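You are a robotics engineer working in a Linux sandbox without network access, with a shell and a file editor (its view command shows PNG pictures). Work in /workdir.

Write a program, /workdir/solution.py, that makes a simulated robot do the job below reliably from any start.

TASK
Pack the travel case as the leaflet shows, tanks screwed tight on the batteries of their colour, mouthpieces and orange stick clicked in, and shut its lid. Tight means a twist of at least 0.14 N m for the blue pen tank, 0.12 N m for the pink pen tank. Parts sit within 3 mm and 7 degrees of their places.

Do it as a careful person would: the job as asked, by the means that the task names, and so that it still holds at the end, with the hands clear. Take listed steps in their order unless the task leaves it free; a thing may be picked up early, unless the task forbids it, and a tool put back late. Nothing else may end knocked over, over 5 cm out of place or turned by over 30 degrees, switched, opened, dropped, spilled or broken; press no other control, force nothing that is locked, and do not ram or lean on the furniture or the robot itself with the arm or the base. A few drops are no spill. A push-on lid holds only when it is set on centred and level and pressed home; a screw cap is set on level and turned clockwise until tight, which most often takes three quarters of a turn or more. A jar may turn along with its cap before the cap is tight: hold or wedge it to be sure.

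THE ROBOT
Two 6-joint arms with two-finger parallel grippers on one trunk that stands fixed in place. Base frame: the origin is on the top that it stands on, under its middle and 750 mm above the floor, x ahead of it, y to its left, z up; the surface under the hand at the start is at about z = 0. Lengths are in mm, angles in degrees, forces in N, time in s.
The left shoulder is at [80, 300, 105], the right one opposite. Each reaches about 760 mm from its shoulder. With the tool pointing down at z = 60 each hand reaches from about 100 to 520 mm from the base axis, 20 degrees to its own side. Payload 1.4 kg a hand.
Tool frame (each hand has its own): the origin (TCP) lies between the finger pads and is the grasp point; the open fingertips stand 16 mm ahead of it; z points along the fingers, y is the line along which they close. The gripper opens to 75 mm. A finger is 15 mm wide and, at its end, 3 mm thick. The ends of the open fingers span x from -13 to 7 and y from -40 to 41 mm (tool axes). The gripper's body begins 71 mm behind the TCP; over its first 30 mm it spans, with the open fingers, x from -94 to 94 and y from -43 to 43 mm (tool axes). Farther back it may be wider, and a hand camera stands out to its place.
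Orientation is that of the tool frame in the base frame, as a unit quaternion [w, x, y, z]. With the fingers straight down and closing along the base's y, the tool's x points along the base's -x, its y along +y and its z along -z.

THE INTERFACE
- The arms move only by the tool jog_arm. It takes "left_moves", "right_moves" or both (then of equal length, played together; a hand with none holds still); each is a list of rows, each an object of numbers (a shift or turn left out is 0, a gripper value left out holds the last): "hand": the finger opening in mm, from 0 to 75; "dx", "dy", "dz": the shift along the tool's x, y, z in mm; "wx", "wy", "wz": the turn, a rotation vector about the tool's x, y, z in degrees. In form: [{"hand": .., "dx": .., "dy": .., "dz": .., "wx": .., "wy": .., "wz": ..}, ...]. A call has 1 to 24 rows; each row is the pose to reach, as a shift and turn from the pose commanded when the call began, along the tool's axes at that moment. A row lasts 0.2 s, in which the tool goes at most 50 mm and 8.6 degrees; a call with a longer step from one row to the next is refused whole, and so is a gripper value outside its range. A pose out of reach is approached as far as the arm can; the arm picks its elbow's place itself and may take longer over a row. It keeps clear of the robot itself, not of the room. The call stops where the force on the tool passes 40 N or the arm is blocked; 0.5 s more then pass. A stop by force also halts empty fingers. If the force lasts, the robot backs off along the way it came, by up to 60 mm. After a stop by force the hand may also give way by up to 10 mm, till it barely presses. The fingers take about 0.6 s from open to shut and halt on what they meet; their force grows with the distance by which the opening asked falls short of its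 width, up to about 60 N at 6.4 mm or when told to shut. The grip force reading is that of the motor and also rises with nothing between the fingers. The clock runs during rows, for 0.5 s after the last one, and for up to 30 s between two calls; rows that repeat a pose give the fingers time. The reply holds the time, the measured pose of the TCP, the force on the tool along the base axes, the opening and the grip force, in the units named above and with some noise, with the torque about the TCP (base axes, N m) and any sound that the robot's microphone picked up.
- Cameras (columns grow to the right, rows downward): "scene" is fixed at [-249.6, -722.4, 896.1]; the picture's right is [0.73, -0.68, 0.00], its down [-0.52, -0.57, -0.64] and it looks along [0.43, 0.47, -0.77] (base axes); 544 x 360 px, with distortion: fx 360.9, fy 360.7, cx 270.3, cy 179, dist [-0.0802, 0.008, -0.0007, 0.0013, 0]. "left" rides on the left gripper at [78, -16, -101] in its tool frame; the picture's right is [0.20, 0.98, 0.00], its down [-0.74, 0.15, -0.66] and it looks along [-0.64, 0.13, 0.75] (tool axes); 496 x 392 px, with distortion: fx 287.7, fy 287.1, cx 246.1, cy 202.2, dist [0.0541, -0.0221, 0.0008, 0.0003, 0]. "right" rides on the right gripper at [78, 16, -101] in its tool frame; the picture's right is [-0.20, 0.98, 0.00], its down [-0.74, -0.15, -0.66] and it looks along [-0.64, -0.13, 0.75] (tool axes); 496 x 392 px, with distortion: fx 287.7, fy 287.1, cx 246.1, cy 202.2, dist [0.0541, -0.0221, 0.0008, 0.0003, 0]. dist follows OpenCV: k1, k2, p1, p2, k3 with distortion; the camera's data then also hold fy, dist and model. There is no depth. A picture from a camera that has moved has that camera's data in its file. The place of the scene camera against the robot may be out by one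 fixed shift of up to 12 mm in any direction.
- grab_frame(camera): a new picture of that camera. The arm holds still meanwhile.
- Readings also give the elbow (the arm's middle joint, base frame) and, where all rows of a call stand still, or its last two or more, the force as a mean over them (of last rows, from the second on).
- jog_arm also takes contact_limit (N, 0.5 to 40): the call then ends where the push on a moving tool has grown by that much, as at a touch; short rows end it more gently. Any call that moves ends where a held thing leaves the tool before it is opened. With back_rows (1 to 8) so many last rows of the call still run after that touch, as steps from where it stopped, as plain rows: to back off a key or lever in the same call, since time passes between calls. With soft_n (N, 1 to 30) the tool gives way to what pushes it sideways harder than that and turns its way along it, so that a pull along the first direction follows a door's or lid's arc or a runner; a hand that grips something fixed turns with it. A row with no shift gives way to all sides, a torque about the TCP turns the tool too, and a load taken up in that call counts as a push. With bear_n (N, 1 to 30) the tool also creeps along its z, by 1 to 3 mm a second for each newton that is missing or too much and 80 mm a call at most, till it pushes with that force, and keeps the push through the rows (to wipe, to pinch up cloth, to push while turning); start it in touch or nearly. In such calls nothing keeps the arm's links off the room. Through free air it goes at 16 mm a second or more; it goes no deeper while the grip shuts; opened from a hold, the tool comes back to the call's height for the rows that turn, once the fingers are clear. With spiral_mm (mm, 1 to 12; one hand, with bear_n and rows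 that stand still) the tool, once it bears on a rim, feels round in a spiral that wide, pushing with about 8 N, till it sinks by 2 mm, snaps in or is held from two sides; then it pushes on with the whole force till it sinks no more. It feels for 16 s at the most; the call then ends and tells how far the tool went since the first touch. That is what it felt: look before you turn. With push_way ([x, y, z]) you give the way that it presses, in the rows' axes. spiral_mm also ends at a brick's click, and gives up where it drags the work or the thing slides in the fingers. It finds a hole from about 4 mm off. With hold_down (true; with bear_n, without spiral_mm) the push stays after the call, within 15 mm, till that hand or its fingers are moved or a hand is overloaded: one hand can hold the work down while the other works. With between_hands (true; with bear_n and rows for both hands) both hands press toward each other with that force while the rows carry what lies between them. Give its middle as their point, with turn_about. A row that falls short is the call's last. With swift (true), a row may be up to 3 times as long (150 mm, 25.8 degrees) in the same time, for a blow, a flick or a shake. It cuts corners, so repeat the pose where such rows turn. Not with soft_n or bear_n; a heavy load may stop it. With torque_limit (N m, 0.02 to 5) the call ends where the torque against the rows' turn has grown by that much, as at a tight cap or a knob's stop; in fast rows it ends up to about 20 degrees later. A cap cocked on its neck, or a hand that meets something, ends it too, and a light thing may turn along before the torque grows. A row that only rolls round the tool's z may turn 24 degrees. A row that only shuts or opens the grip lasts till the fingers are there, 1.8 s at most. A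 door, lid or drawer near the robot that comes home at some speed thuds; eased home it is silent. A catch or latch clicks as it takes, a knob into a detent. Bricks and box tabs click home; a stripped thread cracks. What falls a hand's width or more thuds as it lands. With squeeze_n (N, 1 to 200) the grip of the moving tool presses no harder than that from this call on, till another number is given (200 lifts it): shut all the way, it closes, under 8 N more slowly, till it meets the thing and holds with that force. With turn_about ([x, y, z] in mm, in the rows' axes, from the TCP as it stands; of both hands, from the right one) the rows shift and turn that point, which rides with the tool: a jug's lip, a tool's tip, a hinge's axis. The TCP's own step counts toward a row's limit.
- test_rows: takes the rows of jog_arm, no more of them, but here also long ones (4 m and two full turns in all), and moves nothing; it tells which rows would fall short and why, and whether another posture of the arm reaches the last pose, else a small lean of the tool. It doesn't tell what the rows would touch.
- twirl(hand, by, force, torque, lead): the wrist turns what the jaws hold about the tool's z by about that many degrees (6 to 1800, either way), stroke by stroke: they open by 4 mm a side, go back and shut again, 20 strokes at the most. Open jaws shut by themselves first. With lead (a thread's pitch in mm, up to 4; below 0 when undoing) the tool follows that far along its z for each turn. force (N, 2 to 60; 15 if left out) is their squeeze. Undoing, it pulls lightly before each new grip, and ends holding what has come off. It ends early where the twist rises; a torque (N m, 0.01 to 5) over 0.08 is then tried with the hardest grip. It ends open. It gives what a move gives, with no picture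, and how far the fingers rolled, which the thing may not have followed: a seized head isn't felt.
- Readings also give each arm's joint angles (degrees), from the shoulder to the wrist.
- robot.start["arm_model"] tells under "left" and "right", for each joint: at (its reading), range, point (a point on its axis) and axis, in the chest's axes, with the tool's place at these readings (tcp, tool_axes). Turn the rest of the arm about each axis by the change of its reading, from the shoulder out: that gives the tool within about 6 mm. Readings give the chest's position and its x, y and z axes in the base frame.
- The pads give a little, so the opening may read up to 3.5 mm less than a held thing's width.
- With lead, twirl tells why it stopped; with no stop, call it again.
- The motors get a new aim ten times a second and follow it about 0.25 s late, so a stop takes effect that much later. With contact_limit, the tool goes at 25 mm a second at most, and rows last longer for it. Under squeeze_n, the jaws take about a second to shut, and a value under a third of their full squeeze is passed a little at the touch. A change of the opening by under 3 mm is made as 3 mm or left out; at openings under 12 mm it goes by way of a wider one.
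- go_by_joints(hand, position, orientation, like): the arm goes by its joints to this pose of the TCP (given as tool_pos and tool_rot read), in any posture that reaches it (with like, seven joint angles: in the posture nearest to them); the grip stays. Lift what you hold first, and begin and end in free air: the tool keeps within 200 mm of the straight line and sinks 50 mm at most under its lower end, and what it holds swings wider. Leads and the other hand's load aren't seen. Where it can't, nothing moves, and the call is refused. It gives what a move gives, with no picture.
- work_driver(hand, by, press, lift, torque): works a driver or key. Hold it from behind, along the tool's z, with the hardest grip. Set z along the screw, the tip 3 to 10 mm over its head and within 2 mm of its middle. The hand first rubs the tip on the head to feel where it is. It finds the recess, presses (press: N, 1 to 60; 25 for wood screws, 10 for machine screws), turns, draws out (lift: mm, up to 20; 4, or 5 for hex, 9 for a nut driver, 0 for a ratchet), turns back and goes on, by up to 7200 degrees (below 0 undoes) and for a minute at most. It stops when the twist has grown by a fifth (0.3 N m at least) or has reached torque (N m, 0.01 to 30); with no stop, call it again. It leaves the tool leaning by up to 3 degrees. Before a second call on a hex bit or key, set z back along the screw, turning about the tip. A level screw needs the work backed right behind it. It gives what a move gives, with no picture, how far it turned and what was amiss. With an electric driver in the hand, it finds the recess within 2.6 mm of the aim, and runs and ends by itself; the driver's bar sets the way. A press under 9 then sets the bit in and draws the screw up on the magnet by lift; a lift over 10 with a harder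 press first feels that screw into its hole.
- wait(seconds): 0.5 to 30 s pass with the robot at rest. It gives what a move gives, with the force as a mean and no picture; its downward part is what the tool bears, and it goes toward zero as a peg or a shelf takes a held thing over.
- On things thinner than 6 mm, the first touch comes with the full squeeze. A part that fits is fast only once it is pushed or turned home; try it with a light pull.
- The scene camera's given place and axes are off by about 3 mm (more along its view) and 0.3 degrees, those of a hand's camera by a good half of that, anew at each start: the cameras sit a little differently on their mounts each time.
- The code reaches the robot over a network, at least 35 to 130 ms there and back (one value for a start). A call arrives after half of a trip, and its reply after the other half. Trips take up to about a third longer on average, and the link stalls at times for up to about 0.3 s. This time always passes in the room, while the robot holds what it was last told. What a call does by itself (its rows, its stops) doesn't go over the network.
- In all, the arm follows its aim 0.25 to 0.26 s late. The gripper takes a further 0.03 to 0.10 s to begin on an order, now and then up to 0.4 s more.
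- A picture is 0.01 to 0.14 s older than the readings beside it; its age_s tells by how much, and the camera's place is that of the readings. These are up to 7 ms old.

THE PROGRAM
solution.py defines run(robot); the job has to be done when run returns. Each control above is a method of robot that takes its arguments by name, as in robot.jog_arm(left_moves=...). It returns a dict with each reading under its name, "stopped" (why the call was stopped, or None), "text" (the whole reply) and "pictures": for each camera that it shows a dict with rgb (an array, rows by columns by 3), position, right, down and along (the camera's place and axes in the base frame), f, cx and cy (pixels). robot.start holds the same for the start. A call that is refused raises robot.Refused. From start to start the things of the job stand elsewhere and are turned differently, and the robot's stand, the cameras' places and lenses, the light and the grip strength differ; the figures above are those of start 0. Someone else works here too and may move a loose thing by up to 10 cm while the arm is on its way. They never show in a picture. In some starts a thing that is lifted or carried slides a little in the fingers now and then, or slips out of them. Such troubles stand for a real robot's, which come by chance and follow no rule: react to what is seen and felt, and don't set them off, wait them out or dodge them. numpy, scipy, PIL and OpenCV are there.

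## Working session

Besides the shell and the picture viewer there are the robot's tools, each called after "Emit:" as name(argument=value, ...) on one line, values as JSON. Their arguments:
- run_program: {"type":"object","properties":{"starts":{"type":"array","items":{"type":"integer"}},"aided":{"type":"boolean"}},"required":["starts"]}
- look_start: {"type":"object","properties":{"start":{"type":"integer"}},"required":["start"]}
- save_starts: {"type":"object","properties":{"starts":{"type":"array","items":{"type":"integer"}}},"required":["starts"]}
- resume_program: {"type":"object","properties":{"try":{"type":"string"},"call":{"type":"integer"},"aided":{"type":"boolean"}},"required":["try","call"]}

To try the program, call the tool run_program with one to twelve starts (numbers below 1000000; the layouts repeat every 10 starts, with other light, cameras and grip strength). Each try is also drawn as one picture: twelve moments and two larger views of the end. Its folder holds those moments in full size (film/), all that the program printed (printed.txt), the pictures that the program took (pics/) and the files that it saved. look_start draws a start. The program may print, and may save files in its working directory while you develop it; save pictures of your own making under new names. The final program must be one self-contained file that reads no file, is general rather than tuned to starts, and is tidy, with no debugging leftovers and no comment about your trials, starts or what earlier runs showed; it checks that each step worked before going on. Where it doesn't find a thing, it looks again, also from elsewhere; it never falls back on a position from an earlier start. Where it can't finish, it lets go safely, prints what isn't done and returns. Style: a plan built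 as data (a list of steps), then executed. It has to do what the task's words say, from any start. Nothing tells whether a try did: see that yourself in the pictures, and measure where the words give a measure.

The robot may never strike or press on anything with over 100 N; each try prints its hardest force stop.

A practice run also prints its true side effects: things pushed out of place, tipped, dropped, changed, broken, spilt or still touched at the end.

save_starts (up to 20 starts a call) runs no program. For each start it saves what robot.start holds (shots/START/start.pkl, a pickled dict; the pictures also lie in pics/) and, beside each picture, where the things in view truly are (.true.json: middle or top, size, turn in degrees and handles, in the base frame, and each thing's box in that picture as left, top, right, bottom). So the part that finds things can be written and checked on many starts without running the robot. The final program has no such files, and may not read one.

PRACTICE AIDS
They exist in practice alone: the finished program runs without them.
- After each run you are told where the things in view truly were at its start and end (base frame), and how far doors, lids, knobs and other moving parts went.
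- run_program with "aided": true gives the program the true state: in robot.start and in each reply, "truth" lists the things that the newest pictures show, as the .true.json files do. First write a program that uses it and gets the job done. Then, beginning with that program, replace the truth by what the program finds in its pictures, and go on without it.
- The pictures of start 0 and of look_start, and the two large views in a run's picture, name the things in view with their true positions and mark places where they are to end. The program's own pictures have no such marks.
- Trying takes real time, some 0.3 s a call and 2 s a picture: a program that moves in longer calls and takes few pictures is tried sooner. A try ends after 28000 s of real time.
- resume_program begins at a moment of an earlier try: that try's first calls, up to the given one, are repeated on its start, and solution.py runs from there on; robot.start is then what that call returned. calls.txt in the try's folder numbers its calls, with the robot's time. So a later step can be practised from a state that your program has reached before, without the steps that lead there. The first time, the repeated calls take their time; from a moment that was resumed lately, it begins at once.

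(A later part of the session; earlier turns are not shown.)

```bash
cd /workdir && ls -la . src exp
```

```text
.:
total 27160
drwxr-xr-x  9 agent agent     4096 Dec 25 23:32 .
drwxr-xr-x 22 root  root      4096 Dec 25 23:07 ..
-rw-r--r--  1 agent agent     3606 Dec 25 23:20 case_ba.py
-rw-r--r--  1 agent agent     1899 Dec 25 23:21 case_ba2.py
-rw-r--r--  1 agent agent    18158 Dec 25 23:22 case_f.pkl
-rw-r--r--  1 agent agent     5567 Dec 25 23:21 case_l.pkl
-rw-r--r--  1 agent agent     6350 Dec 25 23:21 case_v.pkl
-rw-r--r--  1 agent agent      812 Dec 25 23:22 ctl1.py
-rw-r--r--  1 agent agent     1028 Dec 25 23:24 ctl2.py
-rw-r--r--  1 agent agent     1249 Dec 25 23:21 err1.py
-rw-r--r--  1 agent agent     1570 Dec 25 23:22 err2.py
drwxr-xr-x  2 agent agent     4096 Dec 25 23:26 exp
-rw-r--r--  1 agent agent     1864 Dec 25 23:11 explore_lib.py
-rw-r--r--  1 agent agent      460 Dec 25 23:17 fake.py
-rw-r--r--  1 agent agent     1095 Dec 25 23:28 fing.py
-rw-r--r--  1 agent agent     2777 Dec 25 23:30 fing2.py
-rw-r--r--  1 agent agent     2528 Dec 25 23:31 hold1.py
-rw-r--r--  1 agent agent 27627313 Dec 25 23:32 hold_v.pkl
-rw-r--r--  1 agent agent     1639 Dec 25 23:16 kin_fit.py
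-rw-r--r--  1 agent agent     2532 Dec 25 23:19 ld.py
-rwxr-xr-x  1 agent agent      175 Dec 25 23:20 mk.sh
-rw-r--r--  1 agent agent      695 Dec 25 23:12 mont.py
drwxr-xr-x  2 agent agent     4096 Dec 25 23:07 pics
-rw-r--r--  1 agent agent     1011 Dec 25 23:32 prof.py
drwxr-xr-x 10 agent agent     4096 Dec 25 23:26 runs
drwxr-xr-x 32 agent agent     4096 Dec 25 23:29 shots
-rw-r--r--  1 agent agent    15034 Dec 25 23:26 solution.py
drwxr-xr-x  2 agent agent     4096 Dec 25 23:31 src
drwxr-xr-x  3 agent agent     4096 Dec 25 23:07 start0
drwxr-xr-x  2 agent agent     4096 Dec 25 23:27 v
-rw-r--r--  1 agent agent    20301 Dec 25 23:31 xl.py

exp:
total 20
drwxr-xr-x 2 agent agent 4096 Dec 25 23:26 .
drwxr-xr-x 9 agent agent 4096 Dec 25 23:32 ..
-rw-r--r-- 1 agent agent 2050 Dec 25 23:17 e1.py
-rw-r--r-- 1 agent agent 1334 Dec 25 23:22 e2.py
-rw-r--r-- 1 agent agent 1228 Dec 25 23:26 e3.py

src:
total 36
drwxr-xr-x 2 agent agent 4096 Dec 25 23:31 .
drwxr-xr-x 9 agent agent 4096 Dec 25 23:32 ..
-rw-r--r-- 1 agent agent 4287 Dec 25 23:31 a_kin.py
-rw-r--r-- 1 agent agent 6658 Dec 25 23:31 b_vis.py
-rw-r--r-- 1 agent agent 7221 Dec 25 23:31 c_shapes.py
-rw-r--r-- 1 agent agent 2135 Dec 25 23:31 x_bot.py
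```

```bash
cd /workdir && cat src/a_kin.py src/b_vis.py
```

```text
import math

import cv2
import numpy as np
from scipy.spatial import ConvexHull
from scipy.spatial.transform import Rotation

# ---------------------------------------------------------------- geometry

X, Y, Z = np.eye(3)


def vec(*a):
    return np.array(a, float)


def unit(v):
    return np.asarray(v, float) / np.linalg.norm(v)


def turn(w):
    """Rotation matrix of a rotation vector in degrees."""
    return cv2.Rodrigues(np.radians(np.asarray(w, float)))[0]


def turn_of(R):
    """Rotation vector, in degrees, of a rotation matrix."""
    return np.degrees(Rotation.from_matrix(R).as_rotvec())


def frame(p=(0, 0, 0), R=None):
    T = np.eye(4)
    T[:3, 3] = p
    if R is not None:
        T[:3, :3] = R
    return T


def spin(axis, deg):
    return frame(R=turn(np.asarray(axis, float) * deg))


def shift(x=0.0, y=0.0, z=0.0):
    return frame((x, y, z))


def inv(T):
    return frame(-T[:3, :3].T @ T[:3, 3], T[:3, :3].T)


def apply(T, pts):
    return np.asarray(pts, float) @ T[:3, :3].T + T[:3, 3]


def twist(v):
    return frame(v[:3], turn(v[3:6]))


def twist_of(T):
    return np.r_[T[:3, 3], turn_of(T[:3, :3])]


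def blend(A, B, f):
    return A @ twist(twist_of(inv(A) @ B) * f)


def wrap(deg):
    return (deg + 180.0) % 360.0 - 180.0


def yaw_of(T):
    return math.degrees(math.atan2(T[1, 0], T[0, 0]))


def pointing(p, yaw=0.0, pitch=0.0, roll=0.0):
    """Tool pose: fingers down, leaned forward by pitch, headed by yaw, rolled about themselves."""
    return frame(p) @ spin(Z, yaw) @ spin(Y, 180 - pitch) @ spin(Z, roll)


# ---------------------------------------------------------------- arm model

SIDE = {"left": 1.0, "right": -1.0}
JOINT_LOW = vec(-148, -88, 2, -88, 2, -118)
JOINT_HIGH = vec(173, 118, 175, 88, 178, 118)
UPPER_ARM, FOREARM, WRIST = 264.0, (-60.0, 245.0), 74.0
HAND = vec(44.0, 0.0, 166.0)
MOUNT = {hand: frame((77.7, -15.9 * s, -100.5), Rotation.from_matrix(np.array(
    [[0.2005 * s, 0.9797, 0], [-0.739, 0.1513 * s, -0.6565], [-0.6432, 0.1316 * s, 0.7543]]).T).as_matrix())
    for hand, s in SIDE.items()}


def links(hand, q):
    """Frames of the six links and, last, of the tool."""
    s = SIDE[hand]
    steps = [shift(60, 300 * s, 105) @ spin(Z, -s * q[0]),
             shift(20) @ spin(Y, q[1]),
             shift(z=UPPER_ARM) @ spin(Y, q[2]),
             shift(FOREARM[0], 0, FOREARM[1]) @ spin(Y, q[3]),
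             shift(z=WRIST) @ spin(X, -s * (q[4] - 90)),
             spin(Z, -s * q[5]),
             frame(HAND)]
    out = [steps[0]]
    for step in steps[1:]:
        out.append(out[-1] @ step)
    return out


def forward(hand, q):
    return links(hand, q)[-1]


def joint_axes(hand, L):
    s = SIDE[hand]
    return np.array([-s * L[0][:3, 2], L[1][:3, 1], L[2][:3, 1], L[3][:3, 1], -s * L[4][:3, 0], -s * L[5][:3, 2]])


def jacobian(hand, q):
    """Tool speed (mm) and turn (rad), in base axes, for a radian of each joint."""
    L = links(hand, q)
    axes = joint_axes(hand, L)
    arms = L[6][:3, 3] - np.array([T[:3, 3] for T in L[:6]])
    return np.vstack([np.cross(axes, arms).T, axes.T])


def inverse(hand, T):
    """Joint angles for a tool pose, or None if it is too far; the joints' ranges aren't applied."""
    s = SIDE[hand]
    w = apply(T, -HAND) - vec(60, 300 * s, 105)
    heading = math.degrees(math.atan2(w[1], w[0]))
    R = turn(-Z * heading) @ T[:3, :3]
    lean = math.degrees(math.atan2(R[0, 2], R[2, 2]))
    lean = (lean + 45) % 360 - 45
    side = math.degrees(math.asin(np.clip(-R[1, 2], -1, 1)))
    roll = math.degrees(math.atan2(R[1, 0], R[1, 1]))
    r = math.hypot(w[0], w[1]) - 20 - WRIST * math.sin(math.radians(lean))
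    h = w[2] - WRIST * math.cos(math.radians(lean))
    fore = math.hypot(*FOREARM)
    c = (r * r + h * h - UPPER_ARM ** 2 - fore ** 2) / (2 * UPPER_ARM * fore)
    if abs(c) > 1:
        return None
    bend = math.acos(c)
    q2 = math.degrees(math.atan2(r, h) - math.atan2(fore * math.sin(bend), UPPER_ARM + fore * math.cos(bend)))
    q3 = math.degrees(bend - math.atan2(*FOREARM))
    return vec(-s * heading, q2, q3, lean - q2 - q3, 90 - s * side, -s * roll)


def joint_room(q):
    """Degrees left to the nearest joint stop."""
    return -999.0 if q is None else float(min((q - JOINT_LOW).min(), (JOINT_HIGH - q).min()))


# ---------------------------------------------------------------- pictures and edge fitting

class Picture:
    """One picture with its lens, and the camera's pose as the robot reads it."""

    def __init__(self, data):
        self.rgb = np.asarray(data["rgb"], np.float32)
        self.height, self.width = self.rgb.shape[:2]
        self.f = vec(data["f"], data.get("fy", data["f"]))
        self.c = vec(data["cx"], data["cy"])
        self.dist = np.asarray(data.get("dist", np.zeros(5)), float)
        axes = np.array([data["right"], data["down"], data["along"]], float).T
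        self.pose = frame(data["position"], Rotation.from_matrix(axes).as_matrix())
        self.smooth = cv2.GaussianBlur(self.rgb, (0, 0), 0.6)

    def pixels(self, pts):
        """Pixels of points in the camera's frame."""
        depth = np.maximum(pts[..., 2], 1.0)
        x, y = np.clip(pts[..., 0] / depth, -1.4, 1.4), np.clip(pts[..., 1] / depth, -1.4, 1.4)
        k1, k2, p1, p2, k3 = self.dist
        r2 = np.minimum(x * x + y * y, 1.6)
        k = 1 + r2 * (k1 + r2 * (k2 + r2 * k3))
        return np.stack([x * k + 2 * p1 * x * y + p2 * (r2 + 2 * x * x),
                         y * k + p1 * (r2 + 2 * y * y) + 2 * p2 * x * y], -1) * self.f + self.c

    def rays(self, uv):
        K = np.array([[self.f[0], 0, self.c[0]], [0, self.f[1], self.c[1]], [0, 0, 1]])
        xy = cv2.undistortPoints(np.asarray(uv, float).reshape(-1, 1, 2), K, self.dist).reshape(-1, 2)
        return np.c_[xy, np.ones(len(xy))]

    def sample(self, uv, image=None):
        flat = uv.reshape(-1, 2).astype(np.float32)
        pad = -len(flat) % 1000
        flat = np.vstack([flat, np.zeros((pad, 2), np.float32)]).reshape(-1, 1000, 2)
        image = self.smooth if image is None else image
        out = cv2.remap(image, flat, None, cv2.INTER_LINEAR, borderMode=cv2.BORDER_REPLICATE)
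        return out.reshape(-1, *image.shape[2:])[:uv.size // 2].reshape(uv.shape[:-1] + image.shape[2:])

    def frames(self, pts):
        """Which points of the camera's frame lie inside the picture."""
        uv = self.pixels(pts)
        return (pts[..., 2] > 20) & (uv > 3).all(-1) & (uv[..., 0] < self.width - 4) & (uv[..., 1] < self.height - 4)


def edges(points, along, outward, change):
    """Edge samples as rows: point, direction, the way out of the shape, and the colour's change on that way."""
    points = np.atleast_2d(points)
    return np.hstack([points] + [np.broadcast_to(a, points.shape) for a in (along, outward, change)])


def straight_edge(a, b, outward, change, step=2.5, trim=1.0):
    a, b = np.asarray(a, float), np.asarray(b, float)
    length = np.linalg.norm(b - a)
    s = np.linspace(trim, length - trim, max(2, round(length / step)))
    return edges(a + np.outer(s, (b - a) / length), (b - a) / length, outward, change)


def round_edge(centre, radius, change, count=24):
    a = np.arange(count) * 2 * np.pi / count
    out = np.c_[np.cos(a), np.sin(a), 0 * a]
    return edges(np.asarray(centre) + radius * out, np.cross(Z, out), out, change)


def moved(T, E):
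    R = T[:3, :3].T
    return np.hstack([apply(T, E[:, :3]), E[:, 3:6] @ R, E[:, 6:9] @ R, E[:, 9:]])


def edge_normals(pic, E):
    """Pixels of edge samples in the camera's frame, and their outward normals in the picture."""
    uv = pic.pixels(E[:, :3])
    t = pic.pixels(E[:, :3] + 0.1 * E[:, 3:6]) - uv
    n = np.c_[-t[:, 1], t[:, 0]] / (np.linalg.norm(t, axis=1, keepdims=True) + 1e-12)
    side = np.sum((pic.pixels(E[:, :3] + 0.1 * E[:, 6:9]) - uv) * n, 1)
    return uv, n * np.where(side < 0, -1.0, 1.0)[:, None]


def edge_response(pic, uv, n, change, reach):
    """For each sample, how well the picture shows its change of colour at each half pixel along the normal."""
    s = np.arange(-reach - 1, reach + 1.01, 0.5)
    colours = pic.sample(uv[:, None] + n[:, None] * s[None, :, None])
    step = colours[:, 4:] - colours[:, :-4]
    size = np.linalg.norm(change, axis=1)
    known = size > 0
    way = change / np.maximum(size, 1e-9)[:, None]
    slope = np.where(known[:, None], np.einsum("nkc,nc->nk", step, way), np.linalg.norm(step, axis=2))
    light = np.maximum(colours[:, 4:], colours[:, :-4]).max(2) + 15
    return s[2:-2], slope, slope / light


def find_edges(pic, E, reach, least=0.07):
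    """The picture's edge points that match edge samples given in the camera's frame."""
    uv, n = edge_normals(pic, E)
    s, slope, contrast = edge_response(pic, uv, n, E[:, 9:12], reach)
    peak = (slope[:, 1:-1] >= slope[:, :-2]) & (slope[:, 1:-1] > slope[:, 2:]) & (contrast[:, 1:-1] > least)
    merit = peak * np.sqrt(np.clip(contrast[:, 1:-1], 0, 0.5)) * np.exp(-0.5 * (s[1:-1] / (0.7 * reach)) ** 2)
    k, rows = merit.argmax(1) + 1, np.arange(len(E))
    a, b, c = slope[rows, k - 1], slope[rows, k], slope[rows, k + 1]
    found = merit.max(1) > 0
    offset = s[k] + 0.25 * np.clip((a - c) / np.minimum(a - 2 * b + c, -1e-6), -1, 1)
    return uv + n * offset[:, None], n, found * np.clip(contrast[rows, k] / 0.25, 0, 1)


class Fit:
    """A body's pose in the camera's frame, what the picture tells of it (in the body's axes), and the share of edges met."""

    def __init__(self, pose, info, share, count):
        self.pose, self.info, self.share, self.count = pose, info, share, count


def fit_pose(pic, outline, start, prior_info, prior=None, reaches=(8, 5, 3, 2, 2)):
    """Move a body from start till its outline(pose) lies on the picture's edges, held near prior by prior_info."""
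    pose, prior = start, start if prior is None else prior
    info, share, count = np.zeros((6, 6)), 0.0, 0
    nudges = [twist(0.01 * e) for e in np.eye(6)]
    for reach in reaches:
        E = outline(pose)
        if len(E) < 6:
            return Fit(pose, np.zeros((6, 6)), 0.0, 0)
        target, n, weight = find_edges(pic, moved(pose, E), reach)
        for scale in (0.5 * reach, 0.35 * reach, 0.25 * reach):
            uv = pic.pixels(apply(pose, E[:, :3]))
            J = np.array([np.sum((pic.pixels(apply(pose @ D, E[:, :3])) - uv) * n, 1) / 0.01 for D in nudges]).T
            miss = np.sum((target - uv) * n, 1)
            w = weight / (1 + (miss / scale) ** 2) ** 2 / EDGE_NOISE ** 2
            info = J.T @ (J * w[:, None])
            pull = prior_info @ twist_of(inv(prior) @ pose)
            pose = pose @ twist(np.linalg.solve(info + prior_info, J.T @ (w * miss) - pull))
        met = (weight > 0) & (np.abs(miss) < 0.8)
        share, count = float(met.mean()), int(met.sum())
    return Fit(pose, info, share, count)


def loose(*sigmas):
    return np.diag(1.0 / np.square(np.asarray(sigmas, float)))


EDGE_NOISE = 0.7
```

```bash
cd /workdir && cat src/c_shapes.py src/x_bot.py mk.sh ld.py fake.py
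```

```text
# ---------------------------------------------------------------- shapes

class Solid:
    """A convex body, kept as its corners and its bounding planes."""

    def __init__(self, corners, planes=None):
        self.corners = np.asarray(corners, float)
        if planes is None:
            planes = np.unique(ConvexHull(self.corners).equations.round(5), axis=0)
        self.planes = planes

    def at(self, T):
        normals = self.planes[:, :3] @ T[:3, :3].T
        return Solid(apply(T, self.corners), np.c_[normals, self.planes[:, 3] - normals @ T[:3, 3]])

    def gap(self, pts):
        """A lower bound of the distance to each point; below zero inside."""
        return (pts @ self.planes[:, :3].T + self.planes[:, 3]).max(-1)

    def hides(self, pts, eye, grow):
        near = pts @ self.planes[:, :3].T + self.planes[:, 3] - grow
        far = self.planes[:, :3] @ eye + self.planes[:, 3] - grow
        cut = near / np.where(np.abs(near - far) < 1e-9, 1e-9, near - far)
        enter = np.where(near > 0, cut, 0).max(1)
        leave = np.where(far > 0, cut, 1).min(1)
        return (enter < leave) & ~((near > 0) & (far > 0)).any(1)


def box(x, y, z):
    return Solid([(a, b, c) for a in x for b in y for c in z])


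def drum(z0, z1, r0, r1):
    a = np.arange(12) * np.pi / 6
    return Solid(np.vstack([np.c_[r * np.cos(a), r * np.sin(a), 0 * a + z] for r, z in ((r0, z0), (r1, z1))]))


def unhidden(E, eye, solids, grow):
    for solid in solids:
        E = E[~solid.hides(E[:, :3], eye, grow)]
    return E


NO_EDGES = np.zeros((0, 12))
ANY, LIGHTER = vec(0, 0, 0), vec(1, 1, 1)


class Round:
    """A turned part along its z: sections (z0, z1, r0, r1, change at its outline), lines round it, and a bore on top."""

    def __init__(self, sections, lines=(), bore=None):
        self.sections, self.lines, self.bore = sections, lines, bore
        self.length = sections[-1][1]
        self.solids = [drum(*s[:4]) for s in sections]

    def outline(self, eye):
        far, way = max(math.hypot(eye[0], eye[1]), 1e-6), math.atan2(eye[1], eye[0])
        found = [NO_EDGES]

        def arc(z, r, near, outward, change):
            half = math.acos(min(r / far, 1.0))
            span = 0.85 * (half if near else np.pi - half)
            a = way + (0 if near else np.pi) + np.linspace(-span, span, max(3, round(span * r * 1.3)))
            out = np.c_[np.cos(a), np.sin(a), 0 * a]
            found.append(edges(r * out + z * Z, np.cross(Z, out), out if outward is None else outward, change))

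        for i, (z0, z1, r0, r1, change) in enumerate(self.sections):
            if change is None:
                continue
            if far > max(r0, r1) + 1 and z1 - z0 > 2.5:
                lean = (r1 - r0) / (z1 - z0) * (eye[2] - z0)
                for side in (-1, 1):
                    a = way + side * math.acos(np.clip((r0 + lean) / far, -1, 1))
                    out = vec(math.cos(a), math.sin(a), 0)
                    found.append(straight_edge(r0 * out + z0 * Z, r1 * out + z1 * Z, out, change, 1.5, 0.8))
            below = self.sections[i - 1][3] if i else 0
            above = self.sections[i + 1][2] if i + 1 < len(self.sections) else 0
            if r0 > below + 1:
                arc(z0, r0, eye[2] > z0, None, change)
            if r1 > above + 1:
                arc(z1, r1, eye[2] < z1, None, change)
        for z, r, change in self.lines:
            arc(z, r, True, Z, change)
        if self.bore and eye[2] > self.length:
            found.append(round_edge(self.length * Z, self.bore, ANY, 14))
        return unhidden(np.vstack(found), eye, self.solids, -0.25)


def slab_outline(eye, half_x, half_y, z0, z1, change, bevel=0.0, step=1.5):
    """The edges of an upright box that stand against what lies behind it."""
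    half, middle = vec(half_x, half_y, (z1 - z0) / 2), Z * (z0 + z1) / 2
    found = [NO_EDGES]
    for k in range(3):
        i, j = (k + 1) % 3, (k + 2) % 3
        for a in (-1, 1):
            for b in (-1, 1):
                if (a * (eye - middle)[i] > half[i]) == (b * (eye - middle)[j] > half[j]):
                    continue
                along, corner = np.eye(3)[k], np.eye(3)[i] * a + np.eye(3)[j] * b
                centre = middle + corner * (half - bevel)
                out = unit(np.cross(along, eye - centre))
                out = out if out @ corner > 0 else -out
                run = along * (half[k] - bevel)
                found.append(straight_edge(centre + out * bevel - run, centre + out * bevel + run, out, change, step))
    return np.vstack(found)


def rim_edges(corners, z, change, step=2.5):
    """The sides of a flat outline whose corners run counter-clockwise."""
    pts = [vec(x, y, z) for x, y in corners]
    return np.vstack([straight_edge(a, b, np.cross(unit(b - a), Z), change, step)
                      for a, b in zip(pts, pts[1:] + pts[:1]) if np.linalg.norm(b - a) > 2.4])


def oblong(x, y, half_x, half_y):
    return [(x - half_x, y - half_y), (x + half_x, y - half_y), (x + half_x, y + half_y), (x - half_x, y + half_y)]


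class Block:
    """A square part along its z: boxes (half x, half y, z0, z1, bevel, change at its outline), and a slot on top."""

    def __init__(self, boxes, slot=None):
        self.boxes, self.slot = boxes, slot
        self.length = boxes[-1][3]
        self.solids = [box((-x, x), (-y, y), (z0, z1)) for x, y, z0, z1, _, _ in boxes]

    def outline(self, eye):
        found = [NO_EDGES]
        for i, (x, y, z0, z1, bevel, change) in enumerate(self.boxes):
            if change is not None:
                E = slab_outline(eye, x, y, z0, z1, change, bevel)
                found.append(unhidden(E, eye, self.solids[:i] + self.solids[i + 1:], 0.3))
        if self.slot and eye[2] > self.length:
            found.append(rim_edges(oblong(0, 0, *self.slot), self.length, LIGHTER, 1.2))
        return np.vstack(found)


# ---------------------------------------------------------------- the hand as its own camera sees it

def finger_solids(opening):
    found = []
    for s in (-1, 1):
        def corners(*pts):
            return Solid([(x, s * (opening / 2 + t), z) for x, t, z in pts])
        kink = [(5.9, 0, -11), (5.9, 7.5, -11), (-31, 0, -11), (-31, 7.5, -11)]
        found += [corners((5.5, 0, 16.3), (5.5, 2.9, 16.3), (-7.5, 0, 16), (-7.5, 2.5, 16), *kink),
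                  corners((6, 1, -56), (6, 26, -56), (-72, 1, -56), (-72, 26, -56), *kink)]
    return found


def finger_edges(opening, eye):
    found = []
    for s in (-1, 1):
        def side(a, b, outward, step, trim):
            a, b = (vec(x, s * (opening / 2 + t), z) for x, t, z in (a, b))
            found.append(straight_edge(a, b, outward, LIGHTER, step, trim))
        tip_in, tip_out, kink, heel = (5.52, 0.08, 16.26), (5.52, 2.87, 16.26), (5.85, 7.48, -11.22), (-7.72, -0.32, 14.65)
        side(tip_out, kink, s * Y, 3, 3)
        side(kink, (5.74, 21.31, -44), s * Y, 2.2, 4)
        side(tip_in, tip_out, Z, 0.9, 0.85)
        if opening / 2 - s * eye[1] > 6:
            side(tip_in, heel, -s * Y, 2.2, 2.6)
            side(heel, (-51.91, 2.36, -35), -s * Y, 4, 8)
    return np.vstack(found)


RAIL = box((-95, 10), (-90, 90), (-76, -53))

import pickle
from scipy.optimize import least_squares
def rdpose(r,h):
    q=r[h+'_tool_rot']; return frame(r[h+'_tool_pos'],Rotation.from_quat([q[1],q[2],q[3],q[0]]).as_matrix())
def rdq(r,h): return np.delete(np.array(r[h+'_joint angles']),2)
class Bot:
    def __init__(s,robot):
        s.r=robot; s.last=robot.start; s.log=[]; s.cmd={h:rdpose(s.last,h) for h in SIDE}
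    def pose(s,h): return rdpose(s.last,h)
    def call(s,name,**k):
        r=getattr(s.r,name)(**k)
        if 'left_tool_pos' in r: s.last=r
        s.log.append([name,k,r,{h:T.copy() for h,T in s.cmd.items()}]); return r
    def play(s,h,poses,hand=None,**k):
        for i in range(0,len(poses),24):
            ch=poses[i:i+24]; A=inv(s.cmd[h])
            rows=[dict(zip(('dx','dy','dz','wx','wy','wz'),map(float,twist_of(A@T)))) for T in ch]
            if hand is not None:
                for r in rows: r['hand']=hand
            s.cmd[h]=ch[-1]
            r=s.call('jog_arm',**{h+'_moves':rows},**k)
            ex=[v for a,v in r.items() if 'reach' in a]
            if r['stopped'] or ex: print(len(s.log),h,r['stopped'],ex)
        return r
    def line(s,h,T,step=30,ang=7):
        d=twist_of(inv(s.cmd[h])@T); n=max(1,math.ceil(np.linalg.norm(d[:3])/step),math.ceil(np.linalg.norm(d[3:])/ang))
        return [blend(s.cmd[h],T,(i+1)/n) for i in range(n)]
    def move(s,h,T,hand=None,step=30,ang=7,**k):
        assert joint_room(inverse(h,T))>0,(h,T,inverse(h,T))
        return s.play(h,s.line(h,T,step,ang),hand,**k)
    def jmove(s,h,T,hand=None,**k):
        q0=inverse(h,s.cmd[h]); q1=inverse(h,T); assert joint_room(q1)>0,(h,T,q1)
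        n=max(1,math.ceil(np.abs(q1-q0).max()/6))
        while True:
            P=[forward(h,q0+(q1-q0)*i/n) for i in range(n+1)]
            d=np.array([twist_of(inv(a)@b) for a,b in zip(P,P[1:])])
            if np.linalg.norm(d[:,:3],axis=1).max()<35 and np.linalg.norm(d[:,3:],axis=1).max()<8: break
            n+=1
        return s.play(h,P[1:],hand,**k)
    def grab(s,c): return s.call('grab_frame',camera=c)['pictures'][c]
    def save(s): pickle.dump((s.r.start,s.log),open('log.pkl','wb'))
#!/bin/bash
# mk.sh [exp file]: build xl.py (for analysis) and solution.py (experiment)
cat src/[a-w]_*.py src/x_bot.py > xl.py
[ -n "$1" ] && cat xl.py $1 > solution.py
true
from xl import *
import glob,sys
np.set_printoptions(precision=2,suppress=True,linewidth=170)
def load(n):
    d=glob.glob(f'runs/{int(n):03d}_*')[0]; st,log=pickle.load(open(d+'/log.pkl','rb'))
    pics=[];last=st
    for i,e in enumerate(log):
        r=e[2]
        if 'left_tool_pos' in r: last=r
        if e[0]=='grab_frame':
            h=e[1]['camera']; p=dict(r['pictures'][h]); p['hand']=h; p['rd']=last; p['i']=i; p['truth']=r.get('truth')
            p['T']=frame(p['position'],Rotation.from_matrix(np.array([p['right'],p['down'],p['along']]).T).as_matrix())
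            p['cmd']=e[3] if len(e)>3 else None
            pics.append(p)
    return st,log,pics
def mont(ims,cols,out='v/a.png',sc=1,labels=None,flip=False):
    o=[]
    for i,im in enumerate(ims):
        im=np.ascontiguousarray(im[::-1,::-1,::-1] if flip else im[:,:,::-1])
        if sc!=1: im=cv2.resize(im,None,fx=sc,fy=sc,interpolation=cv2.INTER_CUBIC if sc>1 else cv2.INTER_AREA)
        if labels is not None: cv2.putText(im,str(labels[i]),(3,13),0,0.45,(0,255,255),1)
        o.append(im)
    H=max(i.shape[0] for i in o);W=max(i.shape[1] for i in o)
    o=[cv2.copyMakeBorder(i,0,H-i.shape[0],0,W-i.shape[1],0) for i in o]
    while len(o)%cols: o.append(np.zeros_like(o[0]))
    cv2.imwrite(out,np.vstack([np.hstack(o[i:i+cols]) for i in range(0,len(o),cols)]))
def proj(p,Tc,pts):
    c=apply(inv(Tc),pts); x=c[...,0]/c[...,2]; y=c[...,1]/c[...,2]; r2=x*x+y*y; k1,k2,p1,p2,k3=p['dist']
    d=1+r2*(k1+r2*(k2+r2*k3))
    return np.stack([p['f']*(x*d+2*p1*x*y+p2*(r2+2*x*x))+p['cx'],p['fy']*(y*d+p1*(r2+2*y*y)+2*p2*x*y)+p['cy']],-1)
def rectify(p,Tc,T,xr,yr,z,s=3):
    gx,gy=np.meshgrid(np.arange(xr[0],xr[1],1/s),np.arange(yr[1],yr[0],-1/s))
    uv=proj(p,Tc,apply(T,np.stack([gx,gy,gx*0+z],-1))).astype(np.float32)
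    return cv2.remap(p['rgb'],uv[...,0],uv[...,1],cv2.INTER_CUBIC)
def grid(im,xr,yr,s,step=10):
    im=im.copy()
    for x in range(int(math.ceil(xr[0]/step))*step,int(xr[1]),step):
        u=int((x-xr[0])*s); cv2.line(im,(u,0),(u,6),(255,255,0),1)
        if x%(2*step)==0: cv2.putText(im,str(x),(u-10,18),0,0.38,(255,255,0),1)
        for y in range(int(math.ceil(yr[0]/step))*step,int(yr[1]),step):
            v=int((yr[1]-y)*s)
            if v<im.shape[0] and u<im.shape[1]: im[v,u]=(255,255,0)
    for y in range(int(math.ceil(yr[0]/step))*step,int(yr[1]),step):
        v=int((yr[1]-y)*s); cv2.line(im,(0,v),(6,v),(255,255,0),1)
        if y%(2*step)==0: cv2.putText(im,str(y),(8,v+4),0,0.38,(255,255,0),1)
    return im
# dry run of solution.py: perfect arm, no pictures
import pickle,sys,runpy,numpy as np
from xl import *
class Fake:
    def __init__(s,i): s.start=pickle.load(open(f'shots/{i}/start.pkl','rb')); s.n=0
    def jog_arm(s,**k): s.n+=1; return dict(s.start)
    def wait(s,**k): s.n+=1; return dict(s.start)
    def grab_frame(s,camera): s.n+=1; return {'pictures':s.start['pictures']}
f=Fake(sys.argv[1]); runpy.run_path('solution.py')['run'](f); print('ok',f.n)
```

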